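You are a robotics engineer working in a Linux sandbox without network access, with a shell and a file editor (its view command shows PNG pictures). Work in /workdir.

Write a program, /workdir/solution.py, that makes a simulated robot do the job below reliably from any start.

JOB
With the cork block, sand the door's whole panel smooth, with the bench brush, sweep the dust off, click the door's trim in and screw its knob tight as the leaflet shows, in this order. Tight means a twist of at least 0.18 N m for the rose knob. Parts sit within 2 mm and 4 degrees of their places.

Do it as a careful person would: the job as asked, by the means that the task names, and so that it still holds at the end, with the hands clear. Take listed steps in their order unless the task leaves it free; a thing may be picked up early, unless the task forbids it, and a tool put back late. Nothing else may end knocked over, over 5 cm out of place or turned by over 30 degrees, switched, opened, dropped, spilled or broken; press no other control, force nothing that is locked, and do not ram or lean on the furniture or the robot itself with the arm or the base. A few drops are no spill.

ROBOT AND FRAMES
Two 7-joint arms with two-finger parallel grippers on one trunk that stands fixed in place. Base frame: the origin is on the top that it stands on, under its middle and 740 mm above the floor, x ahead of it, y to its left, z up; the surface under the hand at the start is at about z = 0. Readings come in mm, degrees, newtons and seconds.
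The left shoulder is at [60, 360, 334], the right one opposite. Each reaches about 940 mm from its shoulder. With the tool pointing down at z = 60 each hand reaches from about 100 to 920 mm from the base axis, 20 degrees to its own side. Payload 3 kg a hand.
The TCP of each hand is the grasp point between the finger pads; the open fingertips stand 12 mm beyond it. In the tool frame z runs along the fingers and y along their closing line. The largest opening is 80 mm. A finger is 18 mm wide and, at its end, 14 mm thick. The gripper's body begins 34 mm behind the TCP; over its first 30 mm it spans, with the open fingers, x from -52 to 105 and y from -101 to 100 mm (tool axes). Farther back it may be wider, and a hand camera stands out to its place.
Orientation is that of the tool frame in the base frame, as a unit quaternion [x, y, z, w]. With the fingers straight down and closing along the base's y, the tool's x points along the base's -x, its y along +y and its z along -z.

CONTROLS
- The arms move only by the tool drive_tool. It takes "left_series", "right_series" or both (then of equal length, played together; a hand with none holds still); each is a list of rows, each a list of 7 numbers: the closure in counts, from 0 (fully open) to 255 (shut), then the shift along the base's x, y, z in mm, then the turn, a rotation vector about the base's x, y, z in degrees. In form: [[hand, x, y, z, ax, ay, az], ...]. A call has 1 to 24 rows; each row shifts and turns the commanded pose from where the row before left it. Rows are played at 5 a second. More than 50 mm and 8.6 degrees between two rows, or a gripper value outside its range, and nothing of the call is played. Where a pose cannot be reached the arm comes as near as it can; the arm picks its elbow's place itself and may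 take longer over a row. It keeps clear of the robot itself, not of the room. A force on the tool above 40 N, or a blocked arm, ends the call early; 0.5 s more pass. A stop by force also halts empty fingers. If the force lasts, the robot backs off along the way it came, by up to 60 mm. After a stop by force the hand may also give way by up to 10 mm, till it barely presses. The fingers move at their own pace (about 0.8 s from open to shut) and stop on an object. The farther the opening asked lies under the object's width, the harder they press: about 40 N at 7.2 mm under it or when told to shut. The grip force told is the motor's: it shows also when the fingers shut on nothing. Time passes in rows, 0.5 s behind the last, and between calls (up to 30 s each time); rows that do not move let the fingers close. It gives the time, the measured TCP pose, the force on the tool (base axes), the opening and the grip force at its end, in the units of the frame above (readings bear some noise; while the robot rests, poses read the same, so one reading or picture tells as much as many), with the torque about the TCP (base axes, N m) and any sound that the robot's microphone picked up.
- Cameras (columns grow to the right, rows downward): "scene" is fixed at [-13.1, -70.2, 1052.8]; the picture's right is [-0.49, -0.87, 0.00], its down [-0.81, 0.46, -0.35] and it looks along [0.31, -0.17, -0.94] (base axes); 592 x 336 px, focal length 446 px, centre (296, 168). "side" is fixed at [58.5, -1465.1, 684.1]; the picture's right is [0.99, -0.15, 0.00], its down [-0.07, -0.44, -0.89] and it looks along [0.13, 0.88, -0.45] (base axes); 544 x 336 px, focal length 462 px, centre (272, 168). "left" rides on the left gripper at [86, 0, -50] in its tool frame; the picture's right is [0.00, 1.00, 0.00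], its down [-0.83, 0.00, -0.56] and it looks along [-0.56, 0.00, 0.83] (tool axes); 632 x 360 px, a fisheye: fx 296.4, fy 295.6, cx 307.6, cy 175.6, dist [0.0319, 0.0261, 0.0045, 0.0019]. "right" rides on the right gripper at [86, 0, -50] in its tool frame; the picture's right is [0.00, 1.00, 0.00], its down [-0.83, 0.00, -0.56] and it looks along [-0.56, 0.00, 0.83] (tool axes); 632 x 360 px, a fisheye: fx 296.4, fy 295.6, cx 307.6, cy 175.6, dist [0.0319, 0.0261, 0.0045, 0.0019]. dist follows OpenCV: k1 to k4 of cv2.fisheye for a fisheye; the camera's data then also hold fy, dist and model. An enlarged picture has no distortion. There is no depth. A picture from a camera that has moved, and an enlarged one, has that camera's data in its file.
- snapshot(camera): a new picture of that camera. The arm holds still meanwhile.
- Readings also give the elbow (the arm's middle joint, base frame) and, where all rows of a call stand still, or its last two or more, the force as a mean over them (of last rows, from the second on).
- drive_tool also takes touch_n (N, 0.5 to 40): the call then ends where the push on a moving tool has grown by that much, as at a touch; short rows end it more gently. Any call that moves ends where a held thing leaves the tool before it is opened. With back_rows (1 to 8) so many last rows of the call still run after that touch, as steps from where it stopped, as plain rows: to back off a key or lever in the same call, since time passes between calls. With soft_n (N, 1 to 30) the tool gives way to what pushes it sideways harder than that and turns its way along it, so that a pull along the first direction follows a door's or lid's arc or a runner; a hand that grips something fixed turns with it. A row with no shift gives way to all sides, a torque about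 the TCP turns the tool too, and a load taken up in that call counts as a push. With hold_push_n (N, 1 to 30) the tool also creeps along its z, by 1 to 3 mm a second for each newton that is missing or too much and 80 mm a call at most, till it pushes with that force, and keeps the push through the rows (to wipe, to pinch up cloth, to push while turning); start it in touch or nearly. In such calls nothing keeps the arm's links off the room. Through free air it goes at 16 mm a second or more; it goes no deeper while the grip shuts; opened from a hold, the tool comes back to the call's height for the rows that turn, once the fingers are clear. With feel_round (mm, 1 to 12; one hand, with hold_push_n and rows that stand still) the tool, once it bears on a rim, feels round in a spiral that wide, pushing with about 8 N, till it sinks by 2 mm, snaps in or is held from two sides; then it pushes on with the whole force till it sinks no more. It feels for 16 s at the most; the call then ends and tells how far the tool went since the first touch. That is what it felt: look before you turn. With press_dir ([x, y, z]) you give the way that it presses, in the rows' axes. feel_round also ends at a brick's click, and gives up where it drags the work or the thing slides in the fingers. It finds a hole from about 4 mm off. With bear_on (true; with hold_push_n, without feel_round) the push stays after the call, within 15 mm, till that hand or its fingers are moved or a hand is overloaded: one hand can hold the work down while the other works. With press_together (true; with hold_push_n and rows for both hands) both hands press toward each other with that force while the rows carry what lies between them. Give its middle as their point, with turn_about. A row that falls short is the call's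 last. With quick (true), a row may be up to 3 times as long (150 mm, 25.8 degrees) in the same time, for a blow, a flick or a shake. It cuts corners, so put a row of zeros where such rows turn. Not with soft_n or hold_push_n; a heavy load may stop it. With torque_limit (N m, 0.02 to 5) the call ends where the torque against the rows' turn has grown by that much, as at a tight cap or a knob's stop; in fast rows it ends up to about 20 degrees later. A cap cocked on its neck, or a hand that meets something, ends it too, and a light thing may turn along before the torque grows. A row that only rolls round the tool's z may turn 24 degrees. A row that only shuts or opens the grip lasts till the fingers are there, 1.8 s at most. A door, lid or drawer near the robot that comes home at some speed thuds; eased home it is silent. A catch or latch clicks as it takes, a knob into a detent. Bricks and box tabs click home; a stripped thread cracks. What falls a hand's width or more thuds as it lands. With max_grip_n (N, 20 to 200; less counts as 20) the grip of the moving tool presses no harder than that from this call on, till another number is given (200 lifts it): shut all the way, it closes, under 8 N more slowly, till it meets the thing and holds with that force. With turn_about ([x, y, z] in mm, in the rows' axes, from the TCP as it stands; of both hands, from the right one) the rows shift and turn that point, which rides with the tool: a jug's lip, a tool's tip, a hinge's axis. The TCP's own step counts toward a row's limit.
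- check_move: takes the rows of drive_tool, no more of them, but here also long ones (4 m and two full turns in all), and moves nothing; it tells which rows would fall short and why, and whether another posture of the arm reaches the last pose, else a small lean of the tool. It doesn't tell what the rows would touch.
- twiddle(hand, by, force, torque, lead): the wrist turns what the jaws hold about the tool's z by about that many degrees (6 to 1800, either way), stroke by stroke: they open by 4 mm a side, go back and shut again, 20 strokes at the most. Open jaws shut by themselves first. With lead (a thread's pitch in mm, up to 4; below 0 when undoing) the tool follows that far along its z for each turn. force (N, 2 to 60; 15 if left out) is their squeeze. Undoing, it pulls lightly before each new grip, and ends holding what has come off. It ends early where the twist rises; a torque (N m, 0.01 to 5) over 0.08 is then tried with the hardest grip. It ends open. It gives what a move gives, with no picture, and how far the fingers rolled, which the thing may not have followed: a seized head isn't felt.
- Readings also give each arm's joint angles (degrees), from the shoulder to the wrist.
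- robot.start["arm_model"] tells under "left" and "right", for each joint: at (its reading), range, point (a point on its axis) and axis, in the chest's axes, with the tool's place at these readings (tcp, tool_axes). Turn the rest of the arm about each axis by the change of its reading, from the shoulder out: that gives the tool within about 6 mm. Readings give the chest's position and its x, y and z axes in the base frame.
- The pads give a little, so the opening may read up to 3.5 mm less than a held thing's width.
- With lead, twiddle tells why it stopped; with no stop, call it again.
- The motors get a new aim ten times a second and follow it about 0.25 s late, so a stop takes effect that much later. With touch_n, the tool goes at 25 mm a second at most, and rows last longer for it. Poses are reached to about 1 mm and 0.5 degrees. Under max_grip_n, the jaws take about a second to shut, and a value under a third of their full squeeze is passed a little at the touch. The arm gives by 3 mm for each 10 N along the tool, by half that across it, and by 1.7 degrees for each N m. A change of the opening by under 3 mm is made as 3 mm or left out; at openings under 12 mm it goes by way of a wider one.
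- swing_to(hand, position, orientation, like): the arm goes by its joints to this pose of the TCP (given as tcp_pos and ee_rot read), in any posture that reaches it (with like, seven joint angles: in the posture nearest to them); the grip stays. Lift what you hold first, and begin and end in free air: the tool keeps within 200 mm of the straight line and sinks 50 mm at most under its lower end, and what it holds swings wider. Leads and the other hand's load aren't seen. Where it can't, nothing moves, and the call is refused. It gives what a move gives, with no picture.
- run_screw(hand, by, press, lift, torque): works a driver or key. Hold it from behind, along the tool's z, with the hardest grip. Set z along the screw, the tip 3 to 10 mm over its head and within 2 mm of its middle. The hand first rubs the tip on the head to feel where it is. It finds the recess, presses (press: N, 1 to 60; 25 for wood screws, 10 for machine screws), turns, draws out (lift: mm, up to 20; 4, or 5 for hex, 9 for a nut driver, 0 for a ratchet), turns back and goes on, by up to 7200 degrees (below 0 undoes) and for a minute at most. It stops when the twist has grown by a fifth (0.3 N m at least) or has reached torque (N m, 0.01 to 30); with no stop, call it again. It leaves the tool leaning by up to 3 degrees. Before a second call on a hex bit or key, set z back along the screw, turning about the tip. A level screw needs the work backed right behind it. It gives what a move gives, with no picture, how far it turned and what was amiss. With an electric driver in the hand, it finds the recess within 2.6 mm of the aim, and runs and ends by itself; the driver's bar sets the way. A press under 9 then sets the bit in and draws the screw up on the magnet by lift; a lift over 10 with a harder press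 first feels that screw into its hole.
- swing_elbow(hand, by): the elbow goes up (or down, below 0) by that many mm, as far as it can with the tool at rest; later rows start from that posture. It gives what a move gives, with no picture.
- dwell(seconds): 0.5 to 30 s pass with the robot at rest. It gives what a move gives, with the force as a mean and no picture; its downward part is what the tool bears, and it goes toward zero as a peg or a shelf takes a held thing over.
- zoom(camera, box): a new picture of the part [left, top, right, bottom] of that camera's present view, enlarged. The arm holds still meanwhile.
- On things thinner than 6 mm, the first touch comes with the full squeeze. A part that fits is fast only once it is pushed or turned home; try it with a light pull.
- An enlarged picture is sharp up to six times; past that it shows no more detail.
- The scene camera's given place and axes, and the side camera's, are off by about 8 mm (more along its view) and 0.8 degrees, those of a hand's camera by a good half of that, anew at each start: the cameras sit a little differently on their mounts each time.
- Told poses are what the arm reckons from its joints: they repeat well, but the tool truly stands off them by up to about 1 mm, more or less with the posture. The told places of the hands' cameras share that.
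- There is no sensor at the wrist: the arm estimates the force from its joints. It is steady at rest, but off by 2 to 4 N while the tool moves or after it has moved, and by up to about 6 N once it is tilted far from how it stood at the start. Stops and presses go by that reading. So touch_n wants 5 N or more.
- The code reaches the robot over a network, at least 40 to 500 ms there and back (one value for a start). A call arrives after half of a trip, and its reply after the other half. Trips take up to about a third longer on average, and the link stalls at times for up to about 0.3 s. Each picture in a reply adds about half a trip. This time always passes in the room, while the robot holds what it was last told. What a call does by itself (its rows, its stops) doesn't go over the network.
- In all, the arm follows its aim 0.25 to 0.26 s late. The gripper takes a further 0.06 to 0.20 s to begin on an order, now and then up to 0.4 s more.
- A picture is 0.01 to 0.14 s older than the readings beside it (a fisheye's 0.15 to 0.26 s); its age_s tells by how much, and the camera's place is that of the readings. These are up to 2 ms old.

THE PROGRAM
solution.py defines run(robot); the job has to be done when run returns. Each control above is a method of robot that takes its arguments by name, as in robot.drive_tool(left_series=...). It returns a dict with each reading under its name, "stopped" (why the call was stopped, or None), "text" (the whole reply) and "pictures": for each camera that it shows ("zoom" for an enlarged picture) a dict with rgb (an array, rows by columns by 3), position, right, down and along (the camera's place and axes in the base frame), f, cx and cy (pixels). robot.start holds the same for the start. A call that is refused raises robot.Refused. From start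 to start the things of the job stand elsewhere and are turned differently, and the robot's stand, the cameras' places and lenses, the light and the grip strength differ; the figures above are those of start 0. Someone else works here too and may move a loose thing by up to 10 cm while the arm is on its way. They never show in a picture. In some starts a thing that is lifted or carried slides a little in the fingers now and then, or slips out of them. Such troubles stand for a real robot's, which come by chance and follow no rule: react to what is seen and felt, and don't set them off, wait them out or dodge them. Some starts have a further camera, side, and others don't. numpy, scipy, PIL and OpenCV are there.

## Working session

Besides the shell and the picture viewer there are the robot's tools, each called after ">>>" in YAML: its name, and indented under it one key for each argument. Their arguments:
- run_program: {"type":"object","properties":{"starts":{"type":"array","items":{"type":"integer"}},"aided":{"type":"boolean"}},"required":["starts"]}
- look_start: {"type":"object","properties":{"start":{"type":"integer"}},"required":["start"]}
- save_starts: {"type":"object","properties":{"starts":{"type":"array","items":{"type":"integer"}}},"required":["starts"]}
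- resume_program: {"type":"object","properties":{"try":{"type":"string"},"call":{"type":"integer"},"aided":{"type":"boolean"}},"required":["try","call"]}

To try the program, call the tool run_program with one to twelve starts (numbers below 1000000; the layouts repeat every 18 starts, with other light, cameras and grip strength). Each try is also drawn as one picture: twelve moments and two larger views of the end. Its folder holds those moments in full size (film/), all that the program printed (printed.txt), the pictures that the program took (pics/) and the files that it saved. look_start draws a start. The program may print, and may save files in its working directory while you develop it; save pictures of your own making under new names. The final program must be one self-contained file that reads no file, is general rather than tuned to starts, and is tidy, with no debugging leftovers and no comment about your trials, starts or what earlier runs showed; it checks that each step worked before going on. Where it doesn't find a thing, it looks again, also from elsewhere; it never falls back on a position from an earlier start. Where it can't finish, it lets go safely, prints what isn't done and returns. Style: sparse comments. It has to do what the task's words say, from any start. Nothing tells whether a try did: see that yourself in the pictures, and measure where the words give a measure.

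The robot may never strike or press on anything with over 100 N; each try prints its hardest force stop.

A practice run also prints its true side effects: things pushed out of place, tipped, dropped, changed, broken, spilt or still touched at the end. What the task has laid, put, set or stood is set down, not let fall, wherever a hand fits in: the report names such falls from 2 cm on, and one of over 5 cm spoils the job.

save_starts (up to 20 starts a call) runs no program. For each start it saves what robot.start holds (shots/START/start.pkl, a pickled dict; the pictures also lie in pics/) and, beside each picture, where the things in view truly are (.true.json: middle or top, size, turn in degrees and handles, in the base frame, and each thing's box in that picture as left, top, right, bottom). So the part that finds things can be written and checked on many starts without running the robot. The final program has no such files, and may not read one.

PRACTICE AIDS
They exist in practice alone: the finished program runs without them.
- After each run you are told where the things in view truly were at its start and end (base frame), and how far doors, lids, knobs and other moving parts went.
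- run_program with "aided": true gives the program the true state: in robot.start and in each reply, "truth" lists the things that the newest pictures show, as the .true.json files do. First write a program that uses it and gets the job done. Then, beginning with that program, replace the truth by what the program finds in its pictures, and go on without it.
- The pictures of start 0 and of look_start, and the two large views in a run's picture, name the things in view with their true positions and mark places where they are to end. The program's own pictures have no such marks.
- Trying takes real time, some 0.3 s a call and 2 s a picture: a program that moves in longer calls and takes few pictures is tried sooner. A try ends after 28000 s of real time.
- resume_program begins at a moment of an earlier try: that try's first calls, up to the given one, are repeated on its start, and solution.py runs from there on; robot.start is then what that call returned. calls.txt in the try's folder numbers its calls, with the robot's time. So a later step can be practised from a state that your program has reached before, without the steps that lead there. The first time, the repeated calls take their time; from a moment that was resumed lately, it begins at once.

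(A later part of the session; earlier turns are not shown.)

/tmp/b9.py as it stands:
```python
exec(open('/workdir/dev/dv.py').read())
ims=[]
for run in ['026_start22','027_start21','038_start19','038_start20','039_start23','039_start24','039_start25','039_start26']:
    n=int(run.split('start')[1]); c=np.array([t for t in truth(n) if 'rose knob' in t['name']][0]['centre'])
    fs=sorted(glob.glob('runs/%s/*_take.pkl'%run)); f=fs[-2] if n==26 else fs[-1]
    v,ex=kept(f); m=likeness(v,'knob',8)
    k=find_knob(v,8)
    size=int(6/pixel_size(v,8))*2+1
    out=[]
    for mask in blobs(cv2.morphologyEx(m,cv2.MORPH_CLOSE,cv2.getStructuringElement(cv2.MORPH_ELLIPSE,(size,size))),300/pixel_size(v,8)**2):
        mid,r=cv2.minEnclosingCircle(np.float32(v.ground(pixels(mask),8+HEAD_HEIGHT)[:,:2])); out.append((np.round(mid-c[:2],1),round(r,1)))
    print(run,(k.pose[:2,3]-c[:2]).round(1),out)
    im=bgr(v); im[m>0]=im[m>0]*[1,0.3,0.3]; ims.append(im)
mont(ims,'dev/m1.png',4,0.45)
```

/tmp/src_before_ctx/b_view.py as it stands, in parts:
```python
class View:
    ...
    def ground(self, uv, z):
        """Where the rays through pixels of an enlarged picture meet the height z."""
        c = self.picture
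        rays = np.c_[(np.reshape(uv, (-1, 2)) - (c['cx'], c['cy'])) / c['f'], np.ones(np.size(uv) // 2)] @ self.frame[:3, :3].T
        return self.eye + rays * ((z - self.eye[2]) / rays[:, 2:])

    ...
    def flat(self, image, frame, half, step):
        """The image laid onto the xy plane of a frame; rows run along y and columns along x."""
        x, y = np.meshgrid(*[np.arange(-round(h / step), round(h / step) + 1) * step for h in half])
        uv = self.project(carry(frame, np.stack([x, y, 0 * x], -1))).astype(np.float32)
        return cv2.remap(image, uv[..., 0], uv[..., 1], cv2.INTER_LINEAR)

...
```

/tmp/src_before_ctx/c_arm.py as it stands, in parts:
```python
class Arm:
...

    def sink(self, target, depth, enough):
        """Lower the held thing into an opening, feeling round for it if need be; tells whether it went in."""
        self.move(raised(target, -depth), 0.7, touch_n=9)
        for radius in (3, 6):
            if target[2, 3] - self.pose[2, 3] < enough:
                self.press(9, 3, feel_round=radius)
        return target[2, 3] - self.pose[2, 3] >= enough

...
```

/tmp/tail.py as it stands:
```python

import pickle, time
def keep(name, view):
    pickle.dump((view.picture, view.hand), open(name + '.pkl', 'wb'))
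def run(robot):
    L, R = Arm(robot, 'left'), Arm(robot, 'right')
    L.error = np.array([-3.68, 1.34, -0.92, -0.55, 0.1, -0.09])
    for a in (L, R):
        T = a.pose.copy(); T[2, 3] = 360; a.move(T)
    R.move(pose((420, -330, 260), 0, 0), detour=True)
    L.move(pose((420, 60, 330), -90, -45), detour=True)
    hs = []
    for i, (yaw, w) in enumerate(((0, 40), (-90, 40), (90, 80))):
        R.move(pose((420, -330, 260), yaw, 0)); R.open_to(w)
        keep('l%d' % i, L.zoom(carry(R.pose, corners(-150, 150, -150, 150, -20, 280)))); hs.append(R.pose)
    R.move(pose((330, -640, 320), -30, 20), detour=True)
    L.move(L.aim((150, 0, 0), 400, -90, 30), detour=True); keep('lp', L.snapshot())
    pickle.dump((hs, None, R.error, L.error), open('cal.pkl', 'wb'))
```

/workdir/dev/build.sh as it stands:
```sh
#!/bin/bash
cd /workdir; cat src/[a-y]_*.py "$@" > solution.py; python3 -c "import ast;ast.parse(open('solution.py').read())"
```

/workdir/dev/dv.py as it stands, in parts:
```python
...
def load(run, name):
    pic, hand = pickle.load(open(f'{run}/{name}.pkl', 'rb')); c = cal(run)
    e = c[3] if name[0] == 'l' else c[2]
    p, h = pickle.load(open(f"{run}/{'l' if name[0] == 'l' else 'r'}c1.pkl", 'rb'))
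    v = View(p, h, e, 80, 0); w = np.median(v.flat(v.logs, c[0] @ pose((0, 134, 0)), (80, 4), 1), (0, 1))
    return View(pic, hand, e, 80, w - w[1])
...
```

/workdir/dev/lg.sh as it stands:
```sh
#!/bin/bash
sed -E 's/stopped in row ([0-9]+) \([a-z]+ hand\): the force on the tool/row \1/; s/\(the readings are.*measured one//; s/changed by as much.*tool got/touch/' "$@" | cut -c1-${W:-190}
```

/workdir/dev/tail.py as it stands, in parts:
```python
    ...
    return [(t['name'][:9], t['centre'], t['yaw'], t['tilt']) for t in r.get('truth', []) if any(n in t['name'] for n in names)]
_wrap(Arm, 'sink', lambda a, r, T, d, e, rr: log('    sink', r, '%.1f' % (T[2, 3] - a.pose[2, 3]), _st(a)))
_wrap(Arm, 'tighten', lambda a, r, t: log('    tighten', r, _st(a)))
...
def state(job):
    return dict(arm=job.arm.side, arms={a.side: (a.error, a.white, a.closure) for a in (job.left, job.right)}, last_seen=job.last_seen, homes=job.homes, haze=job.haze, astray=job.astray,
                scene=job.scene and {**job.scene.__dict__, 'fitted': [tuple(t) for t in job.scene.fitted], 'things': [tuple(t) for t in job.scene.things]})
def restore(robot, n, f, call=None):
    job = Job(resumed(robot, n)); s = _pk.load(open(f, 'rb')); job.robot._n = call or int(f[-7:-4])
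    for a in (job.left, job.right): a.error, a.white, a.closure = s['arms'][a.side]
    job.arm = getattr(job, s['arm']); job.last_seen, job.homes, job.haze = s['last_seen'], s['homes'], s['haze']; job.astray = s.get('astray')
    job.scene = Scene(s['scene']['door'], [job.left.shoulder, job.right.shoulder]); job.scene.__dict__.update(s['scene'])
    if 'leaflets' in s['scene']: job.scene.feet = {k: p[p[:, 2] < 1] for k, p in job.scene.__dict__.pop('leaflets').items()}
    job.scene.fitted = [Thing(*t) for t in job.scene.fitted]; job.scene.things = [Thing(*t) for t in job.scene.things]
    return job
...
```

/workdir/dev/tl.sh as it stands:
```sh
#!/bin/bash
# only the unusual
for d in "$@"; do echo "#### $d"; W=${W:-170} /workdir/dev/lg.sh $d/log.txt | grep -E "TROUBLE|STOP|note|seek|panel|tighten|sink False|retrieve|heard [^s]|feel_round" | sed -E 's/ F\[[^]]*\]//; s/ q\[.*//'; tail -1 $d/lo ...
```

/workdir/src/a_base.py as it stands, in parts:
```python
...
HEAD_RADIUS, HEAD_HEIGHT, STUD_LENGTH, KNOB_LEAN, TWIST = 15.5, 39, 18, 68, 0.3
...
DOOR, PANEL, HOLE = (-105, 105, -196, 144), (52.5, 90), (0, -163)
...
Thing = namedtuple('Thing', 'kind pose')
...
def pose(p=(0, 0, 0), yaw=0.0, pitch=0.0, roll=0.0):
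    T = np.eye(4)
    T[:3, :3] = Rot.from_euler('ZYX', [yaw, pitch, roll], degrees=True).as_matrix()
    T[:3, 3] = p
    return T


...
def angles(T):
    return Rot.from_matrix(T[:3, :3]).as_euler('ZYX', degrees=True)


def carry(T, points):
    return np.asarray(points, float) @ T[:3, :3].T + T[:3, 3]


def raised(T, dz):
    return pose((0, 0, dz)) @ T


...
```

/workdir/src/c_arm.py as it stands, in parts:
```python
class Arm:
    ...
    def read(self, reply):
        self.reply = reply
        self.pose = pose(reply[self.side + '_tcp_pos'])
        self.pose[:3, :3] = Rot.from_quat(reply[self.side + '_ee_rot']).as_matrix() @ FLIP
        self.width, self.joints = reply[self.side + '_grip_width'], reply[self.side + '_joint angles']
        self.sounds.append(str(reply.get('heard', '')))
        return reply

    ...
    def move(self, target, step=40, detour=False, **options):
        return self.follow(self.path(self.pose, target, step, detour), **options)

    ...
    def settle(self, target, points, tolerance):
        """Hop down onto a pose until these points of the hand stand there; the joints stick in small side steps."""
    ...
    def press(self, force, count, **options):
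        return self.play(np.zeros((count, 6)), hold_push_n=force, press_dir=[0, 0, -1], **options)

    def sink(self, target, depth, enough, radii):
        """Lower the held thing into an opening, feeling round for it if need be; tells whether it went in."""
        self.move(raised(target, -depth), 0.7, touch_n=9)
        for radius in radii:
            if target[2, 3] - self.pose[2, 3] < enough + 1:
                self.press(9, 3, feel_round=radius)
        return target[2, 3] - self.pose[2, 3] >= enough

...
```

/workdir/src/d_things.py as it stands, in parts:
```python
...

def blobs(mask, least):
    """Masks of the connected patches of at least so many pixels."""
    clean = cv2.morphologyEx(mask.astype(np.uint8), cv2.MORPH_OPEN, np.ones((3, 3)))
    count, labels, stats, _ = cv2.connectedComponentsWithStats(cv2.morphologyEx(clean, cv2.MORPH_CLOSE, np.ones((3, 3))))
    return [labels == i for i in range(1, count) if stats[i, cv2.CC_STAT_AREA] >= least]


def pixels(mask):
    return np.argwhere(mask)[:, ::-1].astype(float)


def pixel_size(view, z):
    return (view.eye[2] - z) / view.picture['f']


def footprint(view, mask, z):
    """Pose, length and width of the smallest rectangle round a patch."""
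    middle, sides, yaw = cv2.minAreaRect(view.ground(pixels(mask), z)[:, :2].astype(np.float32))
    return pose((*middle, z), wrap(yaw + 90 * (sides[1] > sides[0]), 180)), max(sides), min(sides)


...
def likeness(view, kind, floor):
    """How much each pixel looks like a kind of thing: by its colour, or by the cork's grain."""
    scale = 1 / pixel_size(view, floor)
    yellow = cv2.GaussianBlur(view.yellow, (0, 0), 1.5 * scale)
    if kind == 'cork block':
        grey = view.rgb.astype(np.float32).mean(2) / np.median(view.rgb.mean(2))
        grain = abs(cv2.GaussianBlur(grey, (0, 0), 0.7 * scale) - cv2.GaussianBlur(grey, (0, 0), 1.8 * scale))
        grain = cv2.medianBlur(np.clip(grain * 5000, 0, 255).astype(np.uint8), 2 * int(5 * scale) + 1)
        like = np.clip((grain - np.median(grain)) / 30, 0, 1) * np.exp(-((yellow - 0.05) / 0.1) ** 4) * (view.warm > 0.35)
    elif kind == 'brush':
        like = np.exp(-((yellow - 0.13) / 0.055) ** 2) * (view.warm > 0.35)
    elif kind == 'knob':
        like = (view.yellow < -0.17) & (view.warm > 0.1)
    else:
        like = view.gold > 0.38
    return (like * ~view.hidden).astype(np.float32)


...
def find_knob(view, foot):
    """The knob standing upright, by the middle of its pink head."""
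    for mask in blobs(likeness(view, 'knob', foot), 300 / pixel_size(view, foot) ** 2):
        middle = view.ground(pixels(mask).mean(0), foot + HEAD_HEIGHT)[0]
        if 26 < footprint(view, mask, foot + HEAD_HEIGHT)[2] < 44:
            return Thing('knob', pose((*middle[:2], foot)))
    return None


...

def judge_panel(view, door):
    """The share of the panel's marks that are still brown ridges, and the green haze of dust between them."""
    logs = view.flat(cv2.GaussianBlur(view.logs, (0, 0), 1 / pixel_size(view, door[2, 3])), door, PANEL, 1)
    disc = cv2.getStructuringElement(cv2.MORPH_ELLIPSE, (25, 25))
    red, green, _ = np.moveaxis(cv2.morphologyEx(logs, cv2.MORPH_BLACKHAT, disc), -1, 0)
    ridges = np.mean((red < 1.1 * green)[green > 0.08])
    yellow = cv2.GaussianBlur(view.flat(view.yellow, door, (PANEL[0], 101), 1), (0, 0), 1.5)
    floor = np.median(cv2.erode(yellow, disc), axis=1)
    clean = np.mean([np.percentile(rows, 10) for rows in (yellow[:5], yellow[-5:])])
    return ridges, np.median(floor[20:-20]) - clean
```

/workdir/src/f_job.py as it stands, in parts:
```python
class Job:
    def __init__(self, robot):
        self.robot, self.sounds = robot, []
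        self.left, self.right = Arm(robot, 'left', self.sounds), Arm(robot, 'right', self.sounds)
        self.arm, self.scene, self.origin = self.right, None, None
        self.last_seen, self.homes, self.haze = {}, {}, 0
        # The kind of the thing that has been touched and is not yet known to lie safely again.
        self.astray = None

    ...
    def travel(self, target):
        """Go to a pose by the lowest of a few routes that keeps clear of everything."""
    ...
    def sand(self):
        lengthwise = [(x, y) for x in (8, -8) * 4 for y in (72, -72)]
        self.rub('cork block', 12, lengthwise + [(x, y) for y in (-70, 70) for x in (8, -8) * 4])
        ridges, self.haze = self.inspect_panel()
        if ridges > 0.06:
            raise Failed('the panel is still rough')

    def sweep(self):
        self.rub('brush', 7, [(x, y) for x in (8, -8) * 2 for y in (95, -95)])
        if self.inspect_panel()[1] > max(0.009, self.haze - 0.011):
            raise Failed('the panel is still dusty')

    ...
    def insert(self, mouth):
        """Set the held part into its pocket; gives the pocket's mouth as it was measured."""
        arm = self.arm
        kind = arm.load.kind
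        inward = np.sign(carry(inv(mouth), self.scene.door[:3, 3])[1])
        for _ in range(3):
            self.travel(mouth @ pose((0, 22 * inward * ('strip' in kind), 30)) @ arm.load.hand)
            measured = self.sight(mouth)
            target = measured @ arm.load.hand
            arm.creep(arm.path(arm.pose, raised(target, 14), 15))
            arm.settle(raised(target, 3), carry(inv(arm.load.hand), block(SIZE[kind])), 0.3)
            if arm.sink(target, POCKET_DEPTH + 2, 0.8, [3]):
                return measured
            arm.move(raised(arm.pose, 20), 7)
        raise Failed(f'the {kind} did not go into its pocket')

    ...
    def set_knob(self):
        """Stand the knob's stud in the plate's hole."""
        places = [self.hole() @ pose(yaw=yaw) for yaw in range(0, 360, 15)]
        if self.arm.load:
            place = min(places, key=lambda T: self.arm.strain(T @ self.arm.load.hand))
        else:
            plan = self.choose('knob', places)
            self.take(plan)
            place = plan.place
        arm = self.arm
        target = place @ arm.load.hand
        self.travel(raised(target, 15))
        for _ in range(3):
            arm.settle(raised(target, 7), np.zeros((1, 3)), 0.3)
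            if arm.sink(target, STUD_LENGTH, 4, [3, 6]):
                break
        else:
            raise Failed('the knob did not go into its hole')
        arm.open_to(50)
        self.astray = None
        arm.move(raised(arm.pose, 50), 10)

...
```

View /workdir/dev/m1.png

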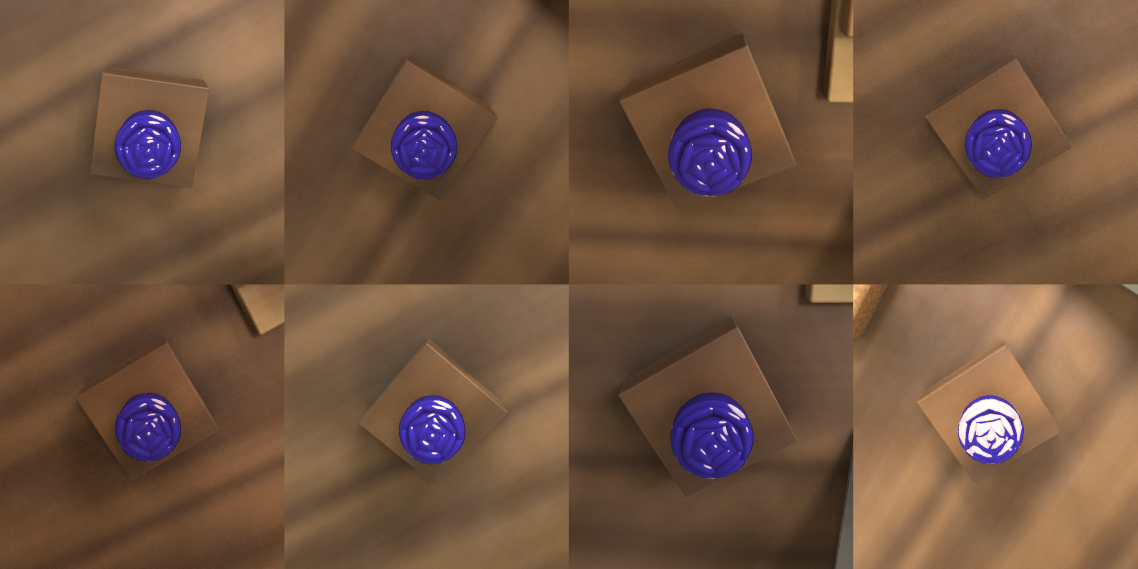

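```bash
cd /workdir; python3 - <<'E'
def sub(f,a,b):
    s=open(f).read(); assert s.count(a)==1,(f,a,s.count(a)); open(f,'w').write(s.replace(a,b))
d='src/d_things.py'; f='src/f_job.py'
sub(d,"""        like = (view.yellow < -0.17) & (view.warm > 0.1)
""","""        like = cv2.morphologyEx(np.uint8((view.yellow < -0.17) & (view.warm > 0.1)), cv2.MORPH_CLOSE, disc(6 * scale))
""")
sub(d,"""def blobs(mask, least):""","""def disc(radius):
    return cv2.getStructuringElement(cv2.MORPH_ELLIPSE, (2 * int(radius) + 1,) * 2)


def blobs(mask, least):""")
sub(d,"""        middle = view.ground(pixels(mask).mean(0), foot + HEAD_HEIGHT)[0]
        if 26 < footprint(view, mask, foot + HEAD_HEIGHT)[2] < 44:
            return Thing('knob', pose((*middle[:2], foot)))
""","""        middle, _ = cv2.minEnclosingCircle(np.float32(view.ground(pixels(mask), foot + HEAD_HEIGHT)[:, :2]))
        if 26 < footprint(view, mask, foot + HEAD_HEIGHT)[2] < 44:
            return Thing('knob', pose((*middle, foot)))
""")
s=open(d).read(); i=s.index('def judge_panel')
s=s[:i]+'''def judge_panel(view, door):
    """The share of the panel's marks that are still brown ridges, and their contrast, which dust veils."""
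    logs = view.flat(cv2.GaussianBlur(view.logs, (0, 0), 1 / pixel_size(view, door[2, 3])), door, PANEL, 1)
    red, green, blue = np.moveaxis(cv2.morphologyEx(logs, cv2.MORPH_BLACKHAT, disc(12)), -1, 0)
    return np.mean((red < 1.1 * green)[green > 0.08]), np.percentile(blue, 95)
'''
open(d,'w').write(s)
sub(f,"self.last_seen, self.homes, self.haze = {}, {}, 0","self.last_seen, self.homes, self.dusty_contrast = {}, {}, 0")
sub(f,"ridges, self.haze = ","ridges, self.dusty_contrast = ")
sub(f,"> max(0.009, self.haze - 0.011):","< 1.3 * self.dusty_contrast:")
sub(f,"""        target = place @ arm.load.hand
        self.travel(raised(target, 15))
        for _ in range(3):
            arm.settle(raised(target, 7), np.zeros((1, 3)), 0.3)
            if arm.sink(target, STUD_LENGTH, 4, [3, 6]):
                break
""","""        target = place @ arm.load.hand
        self.travel(raised(target, 15))
        # The fingers centre the knob only along their closing line.
        for slide in (0, 4, -4, 8, -8):
            aim = pose(carry(pose(yaw=angles(target)[0]), (slide, 0, 0))) @ target
            arm.move(raised(arm.pose, max(aim[2, 3] + 10 - arm.pose[2, 3], 0)))
            arm.settle(raised(aim, 7), np.zeros((1, 3)), 0.3)
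            if arm.sink(aim, STUD_LENGTH, 4):
                break
""")
sub(f,"POCKET_DEPTH + 2, 0.8, [3]","POCKET_DEPTH + 2, 0.8")
sub('src/c_arm.py',"""    def sink(self, target, depth, enough, radii):""","""    def sink(self, target, depth, enough):""")
sub('src/c_arm.py',"""        for radius in radii:
            if target[2, 3] - self.pose[2, 3] < enough + 1:
                self.press(9, 3, feel_round=radius)
""","""        if target[2, 3] - self.pose[2, 3] < enough + 1:
            self.press(9, 3, feel_round=3)
""")
sub('dev/tail.py',"lambda a, r, T, d, e, rr:","lambda a, r, T, d, e:")
sub('dev/tail.py',"haze=job.haze","haze=job.dusty_contrast")
sub('dev/tail.py',"job.homes, job.haze =","job.homes, job.dusty_contrast =")
E
python3 /tmp/b9.py | cut -c1-40; W=230 dev/lg.sh runs/039_start24/log.txt | awk '/screw_knob/{p=1} p'; grep -n "twiddle" -B3 -A3 runs/039_start24/calls.txt | cut -c1-150 | head -40
```

```text
026_start22 [ 0.4 -0. ] [(array([ 0.4, -
027_start21 [0.1 0.5] [(array([0.1, 0.5]
038_start19 [1.5 0.8] [(array([1.5, 0.8]
038_start20 [ 0.4 -1.5] [(array([ 0.4, -
039_start23 [-0.2 -0.2] [(array([-0.2, -
039_start24 [ 0.6 -0.1] [(array([ 0.6, -
039_start25 [ 0.5 -0.3] [(array([ 0.5, -
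039_start26 [-0.1 -0.4] [(array([-0.1, -
== call 415 t783 screw_knob
    swing r t792 p[ 335.3 -446.9  281.3] a[ 0.1 -0.2 -0.1] F[-2  2 -2] w45.8 q[ 106   72 -128  163   49   83  -60]
    settle miss [0.1  0.06 0.12] [-0.23  0.34  0.23] z 61.2
   STOP stopped in row 4 (right hand): the torque grew by the amount asked; the commanded pose is now the measured one r t889 p[ 334.7 -447.    61.4] a[34.8  0.1  0.1] F[-2 -2 -2] w30.2 q[  89   55  -78  166   92   54 -108]
   note ['fingers rolled: 60.0', 'strokes: 3']
    tighten False r t908 p[ 335.4 -447.1   61. ] a[-34.3   0.    0. ] F[ 1  0 -1] w47.0 q[ 77  25 -73 167  78  25 -36]
   STOP row 4 passed its limit at 40 N  r t912 p[ 334.7 -446.8   61. ] a[14.3  0.2  0.1] F[ 0 -2 -2] w29.9 q[ 73  19 -70 167  72  19 -81]
   note ['fingers rolled: 60.0', 'strokes: 1']
    tighten False r t920 p[ 334.9 -446.5   60.9] a[-45.9   0.2   0.2] F[ 1  0 -1] w46.1 q[ 68  15 -67 168  67  15 -18]
   STOP stopped in row 3 (right hand): the torque grew by the amount asked; the commanded pose is now the measured one r t934 p[ 335.2 -446.7   61.1] a[60.7  0.4  0.2] F[ 3 -3 -1] w30.2 q[  45    6  -51  172   39    6 -105]
   STOP the twist at the wrist rose to the torque asked for r t949 p[ 335.3 -446.6   61.2] a[44.   0.1  0. ] F[ 1 -1  0] w46.1 q[ 46   6 -51 172  43   7 -91]
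   note ['fingers rolled: 2.0', 'strokes: 2']
    tighten True r t949 p[ 335.3 -446.6   61.2] a[44.   0.1  0. ] F[ 1 -1  0] w46.1 q[ 46   6 -51 172  43   7 -91]
== call 484 t961 <lambda>
461-461 888.0 s drive_tool
462-462 889.2 s drive_tool
463-463 890.3 s drive_tool
464:464 907.5 s twiddle
465-465 909.1 s drive_tool
466-466 910.7 s drive_tool
467-467 912.2 s drive_tool
468-468 913.2 s drive_tool
469:469 920.2 s twiddle
470-470 922.1 s drive_tool
471-471 923.7 s drive_tool
472-472 927.8 s drive_tool
--
475-475 933.1 s drive_tool
476-476 934.1 s drive_tool
477-477 935.2 s drive_tool
478:478 948.6 s twiddle
479-479 949.5 s drive_tool
480-480 950.3 s drive_tool
481-481 952.0 s drive_tool
```

```bash
cd /workdir; for r in 038_start19 038_start20 039_start23 039_start24 039_start25 039_start26; do echo $r; grep -h "plan knob" runs/$r/log.txt | tail -1 | sed -E 's/.*grip//'; W=230 dev/lg.sh runs/$r/log.txt | awk '/screw_knob/{p=1} p' | grep -E "settle|STOP|tighten|rolled" | sed -E 's/stopped in //; s/\(right hand\): the torque.*measured one/torque/; s/ p\[[^]]*\]//; s/the twist at.*asked for/twist/' | cut -c1-120; awk '/swing_to/{n=NR} {l[NR]=$0} END{for(i=n;i<=NR;i++) if (l[i] ~ /twiddle/) printf "%d ", i-n; print ""}' runs/$r/calls.txt; done
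```

```text
038_start19
 [ 0.  0. 42.] [ 0. 10.] 49 to [ 335. -447.] 0
    settle miss [-0.11  0.26 -0.39] [-0.23  0.23  0.34] z 61.0
   STOP row 4 torque r t1215 a[17.2  0.2  0.1] F[ 1 -1 -1] w30.0 q[ 89  54 -78 166  92  52 -91]
   STOP twist r t1229 a[14.3  0.1  0.1] F[-1  1  0] w46.0 q[ 88  53 -77 166  91  52 -88]
   note ['fingers rolled: 2.0', 'strokes: 2']
    tighten True r t1229 a[14.3  0.1  0.1] F[-1  1  0] w46.0 q[ 88  53 -77 166  91  52 -88]
43 
038_start20
 [ 0.  0. 43.] [-30.  20.] 49 to [ 335. -447.] 0
    settle miss [-0.23  0.19  0.64] [-0.    0.11 -0.11] z 61.4
   STOP row 3 torque r t977 a[39.2 -0.3  0. ] F[-2  1  3] w30.1 q[  89   55  -78  166   92   53 -113]
   STOP twist r t992 a[26.6 -0.3 -0.1] F[0 1 2] w46.1 q[  89   54  -78  166   92   52 -100]
   note ['fingers rolled: 2.0', 'strokes: 2']
    tighten True r t992 a[26.6 -0.3 -0.1] F[0 1 2] w46.1 q[  89   54  -78  166   92   52 -100]
43 
039_start23
 [ 0.  0. 43.] [-30.  20.] 49 to [ 335. -447.] 0
    settle miss [-0.02 -0.08  0.42] [-0.11 -0.23  0.11] z 61.2
   STOP row 3 torque r t893 a[41.1 -0.4 -0. ] F[ 0 -2 -1] w30.2 q[  89   55  -78  166   92   53 -115]
   STOP twist r t906 a[36.5 -0.3  0. ] F[ 1 -1  0] w46.0 q[  88   54  -78  166   92   52 -110]
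   note ['fingers rolled: 1.0', 'strokes: 2']
    tighten True r t906 a[36.5 -0.3  0. ] F[ 1 -1  0] w46.0 q[  88   54  -78  166   92   52 -110]
43 
039_start24
 [ 0.  0. 43.] [-30.  20.] 49 to [ 335. -447.] 0
    settle miss [0.1  0.06 0.12] [-0.23  0.34  0.23] z 61.2
   STOP row 4 torque r t889 a[34.8  0.1  0.1] F[-2 -2 -2] w30.2 q[  89   55  -78  166   92   54 -108]
   note ['fingers rolled: 60.0', 'strokes: 3']
    tighten False r t908 a[-34.3   0.    0. ] F[ 1  0 -1] w47.0 q[ 77  25 -73 167  78  25 -36]
   STOP row 4 passed its limit at 40 N  r t912 a[14.3  0.2  0.1] F[ 0 -2 -2] w29.9 q[ 73  19 -70 167  72  19 -81]
   note ['fingers rolled: 60.0', 'strokes: 1']
    tighten False r t920 a[-45.9   0.2   0.2] F[ 1  0 -1] w46.1 q[ 68  15 -67 168  67  15 -18]
   STOP row 3 torque r t934 a[60.7  0.4  0.2] F[ 3 -3 -1] w30.2 q[  45    6  -51  172   39    6 -105]
   STOP twist r t949 a[44.   0.1  0. ] F[ 1 -1  0] w46.1 q[ 46   6 -51 172  43   7 -91]
   note ['fingers rolled: 2.0', 'strokes: 2']
    tighten True r t949 a[44.   0.1  0. ] F[ 1 -1  0] w46.1 q[ 46   6 -51 172  43   7 -91]
46 51 60 
039_start25
 [ 0.  0. 42.] [ 0. 10.] 49 to [ 336. -447.] 0
    settle miss [-0.13  0.04 -0.37] [-0.11 -0.   -0.34] z 61.0
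   STOP row 4 torque r t884 a[28.6  0.3 -0.1] F[1 3 2] w30.0 q[  89   54  -78  166   92   53 -102]
   note ['fingers rolled: 60.0', 'strokes: 3']
    tighten False r t902 a[-43.5   0.2  -0.1] F[0 2 1] w47.0 q[ 77  25 -73 167  77  24 -27]
   STOP row 2 torque r t907 a[66.1  0.3 -0.2] F[-1 -2  2] w30.0 q[  62   11  -62  169   60   11 -125]
   STOP twist r t923 a[33.7  0.3 -0.2] F[0 0 2] w46.2 q[ 66  14 -65 168  64  13 -96]
   note ['fingers rolled: 16.0', 'strokes: 2']
    tighten True r t923 a[33.7  0.3 -0.2] F[0 0 2] w46.2 q[ 66  14 -65 168  64  13 -96]
43 48 
039_start26
 [ 0.  0. 43.] [ 0. 20.] 49 to [ 335. -447.] 0
    settle miss [-0.31 -0.33  0.07] [0.   0.11 0.11] z 60.9
   STOP row 6 torque r t1183 a[-51.2  -0.2   0.4] F[-2  0  0] w30.1 q[ 88  54 -77 166  92  52 -23]
   note ['fingers rolled: 60.0', 'strokes: 1']
    tighten False r t1190 a[-111.3    0.2    0.4] F[0 1 0] w47.0 q[ 84  40 -76 166  87  39  37]
   STOP row 6 torque r t1244 a[-13.3   0.    0.3] F[-1  1  1] w30.1 q[ 83  38 -76 166  85  37 -60]
   STOP twist r t1258 a[-30.3   0.    0.1] F[-1  1  1] w46.9 q[ 83  38 -76 166  85  36 -43]
   note ['fingers rolled: 11.0', 'strokes: 2']
    tighten True r t1258 a[-30.3   0.    0.1] F[-1  1  1] w46.9 q[ 83  38 -76 166  85  36 -43]
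24 49 
```

```bash
cd /workdir; dev/build.sh dev/tail.py; sed -i 's/| grep -E "TROUBLE/| grep -v "torque grew\\|fingers rolled\\|twist at the wrist\\|it sank and bears\\|press 9" | grep -E "TROUBLE/; s/; tail -1 $d.*done/; grep -E "sink" $d\/log.txt | awk '"'"'{printf " %s%s", ($2=="True"?"":"F"), $3}'"'"'; echo; done/' dev/tl.sh; cat dev/tl.sh
```

```text
#!/bin/bash
# only the unusual
for d in "$@"; do echo "#### $d"; W=${W:-170} /workdir/dev/lg.sh $d/log.txt | grep -v "torque grew\|fingers rolled\|twist at the wrist\|it sank and bears\|press 9" | grep -E "TROUBLE|STOP|note|seek|panel|tighten|sink False|retrieve|heard [^s]|feel_round" | sed -E 's/ F\[[^]]*\]//; s/ q\[.*//'; grep -E "sink" $d/log.txt | awk '{printf " %s%s", ($2=="True"?"":"F"), $3}'; echo; done
```

>>> run_program:
  starts: [28,29,30,31,32,33,34,36]

```text
start 28: the program ran to its end; ended at 947 s after 502 calls; force stops 2, the hardest at 40 N; side effects: none; picture: runs/040_start28/film.png
truly, at the start (base frame, mm): cork block middle [283.0, -570.0, 20.0], turned -8.0 degrees; rough door paint middle [335.0, -284.0, 31.0], turned -90.0 degrees; bench brush middle [287.0, -666.0, 25.0], turned 8.0 degrees; door dust middle [335.0, -284.0, 31.0], turned -90.0 degrees; leaf backplate middle [434.0, -651.0, 6.0], turned -72.0 degrees; corner rose middle [391.0, 89.0, 10.0], turned -82.0 degrees; corner rose middle [403.0, 34.0, 10.0], turned -92.0 degrees; corner rose middle [506.0, 121.0, 10.0], turned -72.0 degrees; corner rose middle [497.0, 48.0, 10.0], turned -86.0 degrees; long beading strip middle [313.0, -58.0, 8.0], turned 3.0 degrees; long beading strip middle [401.0, -11.0, 8.0], turned 2.0 degrees; short beading strip middle [228.0, 35.0, 8.0], turned -114.0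 degrees; short beading strip middle [281.0, 105.0, 8.0], turned -78.0 degrees; rose knob middle [479.0, -571.0, 33.0], turned -81.0 degrees; door leaflet middle [591.0, -301.0, 133.0], turned -85.0 degrees; knob holder middle [479.0, -571.0, 13.0], turned -81.0 degrees
truly, at the end (base frame, mm): cork block middle [284.0, -570.0, 20.0], turned -7.0 degrees; rough door paint middle [335.0, -284.0, 31.0], turned -90.0 degrees; bench brush middle [245.0, -641.0, 25.0], turned 6.0 degrees; door dust middle [335.0, -284.0, 31.0], turned -90.0 degrees; leaf backplate middle [335.0, -447.0, 30.0], turned -90.0 degrees; corner rose middle [409.0, -172.0, 35.0], turned -90.0 degrees; corner rose middle [261.0, -172.0, 35.0], turned -90.0 degrees; corner rose middle [409.0, -396.0, 35.0], turned -90.0 degrees; corner rose middle [261.0, -396.0, 35.0], turned -90.0 degrees; long beading strip middle [261.0, -284.0, 33.0], turned -90.0 degrees; long beading strip middle [409.0, -284.0, 33.0], turned -90.0 degrees; short beading strip middle [335.0, -396.0, 33.0], turned -90.0 degrees; short beading strip middle [335.0, -172.0, 33.0], turned -90.0 degrees; rose knob middle [335.0, -447.0, 43.0], turned -105.0 degrees; foam roller middle [385.0, 570.0, 50.0], turned 0.0 degrees; rose sleeve middle [285.0, 670.0, 48.0], turned 0.0 degrees
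Trouble: the fingers did not close on the brush
The job is done.

start 29: the program ran to its end; ended at 1045 s after 521 calls; force stops 2, the hardest at 40 N; side effects: none; picture: runs/040_start29/film.png
truly, at the start (base frame, mm): cork block middle [231.0, -572.0, 20.0], turned -6.0 degrees; rough door paint middle [335.0, -284.0, 31.0], turned -90.0 degrees; bench brush middle [300.0, -681.0, 25.0], turned -9.0 degrees; door dust middle [335.0, -284.0, 31.0], turned -90.0 degrees; leaf backplate middle [504.0, -604.0, 6.0], turned -75.0 degrees; corner rose middle [257.0, 48.0, 10.0], turned -71.0 degrees; corner rose middle [366.0, 44.0, 10.0], turned -86.0 degrees; corner rose middle [533.0, 105.0, 10.0], turned -113.0 degrees; corner rose middle [533.0, -11.0, 10.0], turned -58.0 degrees; long beading strip middle [367.0, -64.0, 8.0], turned -6.0 degrees; long beading strip middle [341.0, -13.0, 8.0], turned -5.0 degrees; short beading strip middle [175.0, -56.0, 8.0], turned -70.0 degrees; short beading strip middle [161.0, 106.0, 8.0], turned -98.0 degrees; rose knob middle [401.0, -581.0, 33.0], turned -82.0 degrees; door leaflet middle [583.0, -328.0, 133.0], turned -88.0 degrees; knob holder middle [401.0, -581.0, 13.0], turned -82.0 degrees
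truly, at the end (base frame, mm): cork block middle [233.0, -571.0, 20.0], turned -6.0 degrees; rough door paint middle [335.0, -284.0, 31.0], turned -90.0 degrees; bench brush middle [300.0, -683.0, 25.0], turned -9.0 degrees; door dust middle [335.0, -284.0, 31.0], turned -90.0 degrees; leaf backplate middle [335.0, -447.0, 30.0], turned -90.0 degrees; corner rose middle [261.0, -172.0, 35.0], turned -90.0 degrees; corner rose middle [409.0, -396.0, 35.0], turned -90.0 degrees; corner rose middle [409.0, -172.0, 35.0], turned -90.0 degrees; corner rose middle [261.0, -396.0, 35.0], turned -90.0 degrees; long beading strip middle [409.0, -284.0, 33.0], turned -90.0 degrees; long beading strip middle [261.0, -284.0, 33.0], turned -90.0 degrees; short beading strip middle [335.0, -396.0, 33.0], turned -90.0 degrees; short beading strip middle [335.0, -172.0, 33.0], turned -90.0 degrees; rose knob middle [335.0, -447.0, 43.0], turned -103.0 degrees; foam roller middle [385.0, 570.0, 50.0], turned 0.0 degrees; ribbed sleeve middle [395.0, 670.0, 48.0], turned 0.0 degrees
Trouble: the fingers did not close on the rose
The job is done.

start 30: the program ran to its end; ended at 946 s after 480 calls; force stops 1, the hardest at 40 N; side effects: none; picture: runs/040_start30/film.png
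truly, at the start (base frame, mm): cork block middle [173.0, -580.0, 20.0], turned -4.0 degrees; rough door paint middle [335.0, -284.0, 31.0], turned -90.0 degrees; bench brush middle [291.0, -654.0, 25.0], turned 12.0 degrees; door dust middle [335.0, -284.0, 31.0], turned -90.0 degrees; leaf backplate middle [353.0, -556.0, 6.0], turned -72.0 degrees; corner rose middle [313.0, 52.0, 10.0], turned -96.0 degrees; corner rose middle [430.0, -13.0, 10.0], turned -97.0 degrees; corner rose middle [505.0, 104.0, 10.0], turned -60.0 degrees; corner rose middle [505.0, -18.0, 10.0], turned -76.0 degrees; long beading strip middle [344.0, -63.0, 8.0], turned 3.0 degrees; long beading strip middle [299.0, -4.0, 8.0], turned 3.0 degrees; short beading strip middle [189.0, 54.0, 8.0], turned -82.0 degrees; short beading strip middle [264.0, 126.0, 8.0], turned -95.0 degrees; rose knob middle [480.0, -562.0, 33.0], turned -91.0 degrees; door leaflet middle [576.0, -306.0, 133.0], turned -90.0 degrees; knob holder middle [480.0, -562.0, 13.0], turned -91.0 degrees
truly, at the end (base frame, mm): cork block middle [173.0, -579.0, 20.0], turned -4.0 degrees; rough door paint middle [335.0, -284.0, 31.0], turned -90.0 degrees; bench brush middle [292.0, -655.0, 25.0], turned 12.0 degrees; door dust middle [335.0, -284.0, 31.0], turned -90.0 degrees; leaf backplate middle [335.0, -447.0, 30.0], turned -90.0 degrees; corner rose middle [261.0, -396.0, 35.0], turned -90.0 degrees; corner rose middle [409.0, -172.0, 35.0], turned -90.0 degrees; corner rose middle [409.0, -396.0, 35.0], turned -90.0 degrees; corner rose middle [261.0, -172.0, 35.0], turned -90.0 degrees; long beading strip middle [261.0, -284.0, 33.0], turned -90.0 degrees; long beading strip middle [409.0, -284.0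, 33.0], turned -90.0 degrees; short beading strip middle [335.0, -396.0, 33.0], turned -90.0 degrees; short beading strip middle [335.0, -172.0, 33.0], turned -90.0 degrees; rose knob middle [335.0, -447.0, 43.0], turned -109.0 degrees; knob holder middle [480.0, -562.0, 13.0], turned -91.0 degrees; roller frame middle [325.0, 400.0, 74.0], turned -90.0 degrees
The job is done.

start 31: the program ran to its end; ended at 1102 s after 521 calls; force stops 2, the hardest at 40 N; side effects: none; picture: runs/040_start31/film.png
truly, at the start (base frame, mm): cork block middle [242.0, -591.0, 20.0], turned -5.0 degrees; rough door paint middle [335.0, -284.0, 31.0], turned -90.0 degrees; bench brush middle [405.0, -577.0, 25.0], turned 28.0 degrees; door dust middle [335.0, -284.0, 31.0], turned -90.0 degrees; leaf backplate middle [493.0, -676.0, 6.0], turned -98.0 degrees; corner rose middle [313.0, 97.0, 10.0], turned -107.0 degrees; corner rose middle [395.0, 70.0, 10.0], turned -121.0 degrees; corner rose middle [486.0, 106.0, 10.0], turned -100.0 degrees; corner rose middle [447.0, 44.0, 10.0], turned -92.0 degrees; long beading strip middle [367.0, -66.0, 8.0], turned 2.0 degrees; long beading strip middle [369.0, -18.0, 8.0], turned -8.0 degrees; short beading strip middle [174.0, 3.0, 8.0], turned -112.0 degrees; short beading strip middle [197.0, 61.0, 8.0], turned -90.0 degrees; rose knob middle [527.0, -487.0, 33.0], turned -99.0 degrees; door leaflet middle [587.0, -199.0, 133.0], turned -92.0 degrees; thumb nut middle [365.0, 165.0, 7.0], turned 0.0 degrees
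truly, at the end (base frame, mm): cork block middle [242.0, -591.0, 20.0], turned -6.0 degrees; rough door paint middle [335.0, -284.0, 31.0], turned -90.0 degrees; bench brush middle [405.0, -578.0, 25.0], turned 28.0 degrees; door dust middle [335.0, -284.0, 31.0], turned -90.0 degrees; leaf backplate middle [335.0, -447.0, 30.0], turned -90.0 degrees; corner rose middle [261.0, -396.0, 35.0], turned -89.0 degrees; corner rose middle [261.0, -172.0, 35.0], turned -90.0 degrees; corner rose middle [409.0, -172.0, 35.0], turned -90.0 degrees; corner rose middle [409.0, -396.0, 35.0], turned -90.0 degrees; long beading strip middle [409.0, -284.0, 33.0], turned -90.0 degrees; long beading strip middle [261.0, -284.0, 33.0], turned -90.0 degrees; short beading strip middle [335.0, -172.0, 33.0], turned -90.0 degrees; short beading strip middle [335.0, -396.0, 33.0], turned -90.0 degrees; rose knob middle [335.0, -447.0, 43.0], turned -120.0 degrees; foam roller middle [385.0, 570.0, 50.0], turned 0.0 degrees; ribbed sleeve middle [395.0, 670.0, 48.0], turned 0.0 degrees
Trouble: the plate did not go home
The job is done.

start 32: the program ran to its end; ended at 1010 s after 507 calls; force stops 2, the hardest at 40 N; side effects: none; picture: runs/040_start32/film.png
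truly, at the start (base frame, mm): cork block middle [203.0, -561.0, 20.0], turned -5.0 degrees; rough door paint middle [335.0, -284.0, 31.0], turned -90.0 degrees; bench brush middle [313.0, -670.0, 25.0], turned -19.0 degrees; door dust middle [335.0, -284.0, 31.0], turned -90.0 degrees; leaf backplate middle [451.0, -676.0, 6.0], turned -79.0 degrees; corner rose middle [319.0, 89.0, 10.0], turned -79.0 degrees; corner rose middle [379.0, 82.0, 10.0], turned -94.0 degrees; corner rose middle [457.0, 113.0, 10.0], turned -94.0 degrees; corner rose middle [456.0, 31.0, 10.0], turned -100.0 degrees; long beading strip middle [326.0, -79.0, 8.0], turned 0.0 degrees; long beading strip middle [367.0, -26.0, 8.0], turned 7.0 degrees; short beading strip middle [184.0, -6.0, 8.0], turned -119.0 degrees; short beading strip middle [222.0, 83.0, 8.0], turned -92.0 degrees; rose knob middle [555.0, -563.0, 33.0], turned -123.0 degrees; door leaflet middle [591.0, -199.0, 133.0], turned -90.0 degrees; knob holder middle [555.0, -563.0, 13.0], turned -123.0 degrees
truly, at the end (base frame, mm): cork block middle [203.0, -561.0, 20.0], turned -5.0 degrees; rough door paint middle [335.0, -284.0, 31.0], turned -90.0 degrees; bench brush middle [314.0, -670.0, 25.0], turned -19.0 degrees; door dust middle [335.0, -284.0, 31.0], turned -90.0 degrees; leaf backplate middle [335.0, -447.0, 30.0], turned -90.0 degrees; corner rose middle [261.0, -172.0, 35.0], turned -90.0 degrees; corner rose middle [261.0, -396.0, 35.0], turned -90.0 degrees; corner rose middle [409.0, -396.0, 35.0], turned -90.0 degrees; corner rose middle [409.0, -172.0, 35.0], turned -90.0 degrees; long beading strip middle [409.0, -284.0, 33.0], turned -90.0 degrees; long beading strip middle [261.0, -284.0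, 33.0], turned -90.0 degrees; short beading strip middle [335.0, -172.0, 33.0], turned -90.0 degrees; short beading strip middle [335.0, -396.0, 33.0], turned -90.0 degrees; rose knob middle [335.0, -447.0, 43.0], turned -146.0 degrees; foam roller middle [385.0, 570.0, 50.0], turned 0.0 degrees; ribbed sleeve middle [395.0, 670.0, 48.0], turned 0.0 degrees
Trouble: the fingers did not close on the rose
Trouble: the rose slipped out of the fingers
The job is done.

start 33: the program ran to its end; ended at 912 s after 477 calls; force stops 2, the hardest at 40 N; side effects: none; picture: runs/040_start33/film.png
truly, at the start (base frame, mm): cork block middle [359.0, -586.0, 20.0], turned -10.0 degrees; rough door paint middle [335.0, -284.0, 31.0], turned -90.0 degrees; bench brush middle [258.0, -682.0, 25.0], turned 0.0 degrees; door dust middle [335.0, -284.0, 31.0], turned -90.0 degrees; leaf backplate middle [487.0, -644.0, 6.0], turned -98.0 degrees; corner rose middle [368.0, 89.0, 10.0], turned -82.0 degrees; corner rose middle [382.0, 15.0, 10.0], turned -71.0 degrees; corner rose middle [544.0, -6.0, 10.0], turned -119.0 degrees; corner rose middle [426.0, 79.0, 10.0], turned -72.0 degrees; long beading strip middle [287.0, -75.0, 8.0], turned 9.0 degrees; long beading strip middle [247.0, -17.0, 8.0], turned -6.0 degrees; short beading strip middle [241.0, 43.0, 8.0], turned -91.0 degrees; short beading strip middle [204.0, 109.0, 8.0], turned -100.0 degrees; rose knob middle [486.0, -576.0, 33.0], turned -103.0 degrees; door leaflet middle [577.0, -288.0, 133.0], turned -88.0 degrees; knob holder middle [486.0, -576.0, 13.0], turned -103.0 degrees
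truly, at the end (base frame, mm): cork block middle [359.0, -588.0, 20.0], turned -10.0 degrees; rough door paint middle [335.0, -284.0, 31.0], turned -90.0 degrees; bench brush middle [259.0, -682.0, 25.0], turned 0.0 degrees; door dust middle [335.0, -284.0, 31.0], turned -90.0 degrees; leaf backplate middle [335.0, -447.0, 30.0], turned -90.0 degrees; corner rose middle [409.0, -172.0, 35.0], turned -90.0 degrees; corner rose middle [261.0, -396.0, 35.0], turned -90.0 degrees; corner rose middle [261.0, -172.0, 35.0], turned -90.0 degrees; corner rose middle [409.0, -396.0, 35.0], turned -90.0 degrees; long beading strip middle [409.0, -284.0, 33.0], turned -90.0 degrees; long beading strip middle [261.0, -284.0, 33.0], turned -90.0 degrees; short beading strip middle [335.0, -396.0, 33.0], turned -90.0 degrees; short beading strip middle [335.0, -172.0, 33.0], turned -90.0 degrees; rose knob middle [335.0, -447.0, 43.0], turned -121.0 degrees; foam roller middle [385.0, 570.0, 50.0], turned 0.0 degrees; rose sleeve middle [285.0, 670.0, 48.0], turned 0.0 degrees
The job is done.

start 34: the program ran to its end; ended at 1010 s after 470 calls; force stops 3, the hardest at 40 N; side effects: none; picture: runs/040_start34/film.png
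truly, at the start (base frame, mm): cork block middle [307.0, -575.0, 20.0], turned -2.0 degrees; rough door paint middle [335.0, -284.0, 31.0], turned -90.0 degrees; bench brush middle [270.0, -669.0, 25.0], turned 14.0 degrees; door dust middle [335.0, -284.0, 31.0], turned -90.0 degrees; leaf backplate middle [520.0, -655.0, 6.0], turned -125.0 degrees; corner rose middle [375.0, 115.0, 10.0], turned -91.0 degrees; corner rose middle [390.0, 49.0, 10.0], turned -59.0 degrees; corner rose middle [554.0, 107.0, 10.0], turned -92.0 degrees; corner rose middle [544.0, 38.0, 10.0], turned -98.0 degrees; long beading strip middle [279.0, -75.0, 8.0], turned -4.0 degrees; long beading strip middle [386.0, -16.0, 8.0], turned -5.0 degrees; short beading strip middle [265.0, 42.0, 8.0], turned -94.0 degrees; short beading strip middle [258.0, 107.0, 8.0], turned -110.0 degrees; rose knob middle [413.0, -580.0, 33.0], turned -94.0 degrees; knob holder middle [413.0, -580.0, 13.0], turned -94.0 degrees; door leaflet middle [590.0, -367.0, 133.0], turned -88.0 degrees
truly, at the end (base frame, mm): cork block middle [308.0, -576.0, 20.0], turned -3.0 degrees; rough door paint middle [335.0, -284.0, 31.0], turned -90.0 degrees; bench brush middle [271.0, -670.0, 25.0], turned 13.0 degrees; door dust middle [335.0, -284.0, 31.0], turned -90.0 degrees; leaf backplate middle [335.0, -447.0, 30.0], turned 90.0 degrees; corner rose middle [261.0, -172.0, 35.0], turned -90.0 degrees; corner rose middle [261.0, -396.0, 35.0], turned -90.0 degrees; corner rose middle [409.0, -172.0, 35.0], turned -90.0 degrees; corner rose middle [409.0, -396.0, 35.0], turned -90.0 degrees; long beading strip middle [409.0, -284.0, 33.0], turned -90.0 degrees; long beading strip middle [261.0, -284.0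, 33.0], turned -90.0 degrees; short beading strip middle [335.0, -396.0, 33.0], turned -90.0 degrees; short beading strip middle [335.0, -172.0, 33.0], turned -90.0 degrees; rose knob middle [335.0, -447.0, 43.0], turned -119.0 degrees; foam roller middle [385.0, 570.0, 50.0], turned 0.0 degrees; ribbed sleeve middle [395.0, 670.0, 48.0], turned 0.0 degrees
The job is done.

start 36: the program ran to its end; ended at 925 s after 480 calls; force stops 1, the hardest at 40 N; side effects: none; picture: runs/040_start36/film.png
truly, at the start (base frame, mm): cork block middle [285.0, -575.0, 20.0], turned 10.0 degrees; rough door paint middle [335.0, -284.0, 31.0], turned -90.0 degrees; bench brush middle [218.0, -677.0, 25.0], turned -18.0 degrees; door dust middle [335.0, -284.0, 31.0], turned -90.0 degrees; leaf backplate middle [346.0, -671.0, 6.0], turned -82.0 degrees; corner rose middle [345.0, 103.0, 10.0], turned -61.0 degrees; corner rose middle [358.0, 31.0, 10.0], turned -85.0 degrees; corner rose middle [562.0, 47.0, 10.0], turned -117.0 degrees; corner rose middle [448.0, 72.0, 10.0], turned -59.0 degrees; long beading strip middle [421.0, -60.0, 8.0], turned -3.0 degrees; long beading strip middle [334.0, -18.0, 8.0], turned 4.0 degrees; short beading strip middle [261.0, 24.0, 8.0], turned -86.0 degrees; short beading strip middle [233.0, 80.0, 8.0], turned -64.0 degrees; rose knob middle [409.0, -561.0, 33.0], turned -90.0 degrees; knob holder middle [409.0, -561.0, 13.0], turned -90.0 degrees; door leaflet middle [585.0, -343.0, 133.0], turned -92.0 degrees
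truly, at the end (base frame, mm): cork block middle [286.0, -575.0, 20.0], turned 10.0 degrees; rough door paint middle [335.0, -284.0, 31.0], turned -90.0 degrees; bench brush middle [219.0, -678.0, 25.0], turned -18.0 degrees; door dust middle [335.0, -284.0, 31.0], turned -90.0 degrees; leaf backplate middle [335.0, -447.0, 30.0], turned -90.0 degrees; corner rose middle [409.0, -396.0, 35.0], turned -90.0 degrees; corner rose middle [409.0, -172.0, 35.0], turned -90.0 degrees; corner rose middle [261.0, -172.0, 35.0], turned -90.0 degrees; corner rose middle [261.0, -396.0, 35.0], turned -90.0 degrees; long beading strip middle [409.0, -284.0, 33.0], turned -90.0 degrees; long beading strip middle [261.0, -284.0, 33.0], turned -90.0 degrees; short beading strip middle [335.0, -172.0, 33.0], turned -90.0 degrees; short beading strip middle [335.0, -396.0, 33.0], turned -90.0 degrees; rose knob middle [335.0, -447.0, 43.0], turned -114.0 degrees; foam roller middle [385.0, 570.0, 50.0], turned 0.0 degrees; rose sleeve middle [285.0, 670.0, 48.0], turned 0.0 degrees
The job is done.
```

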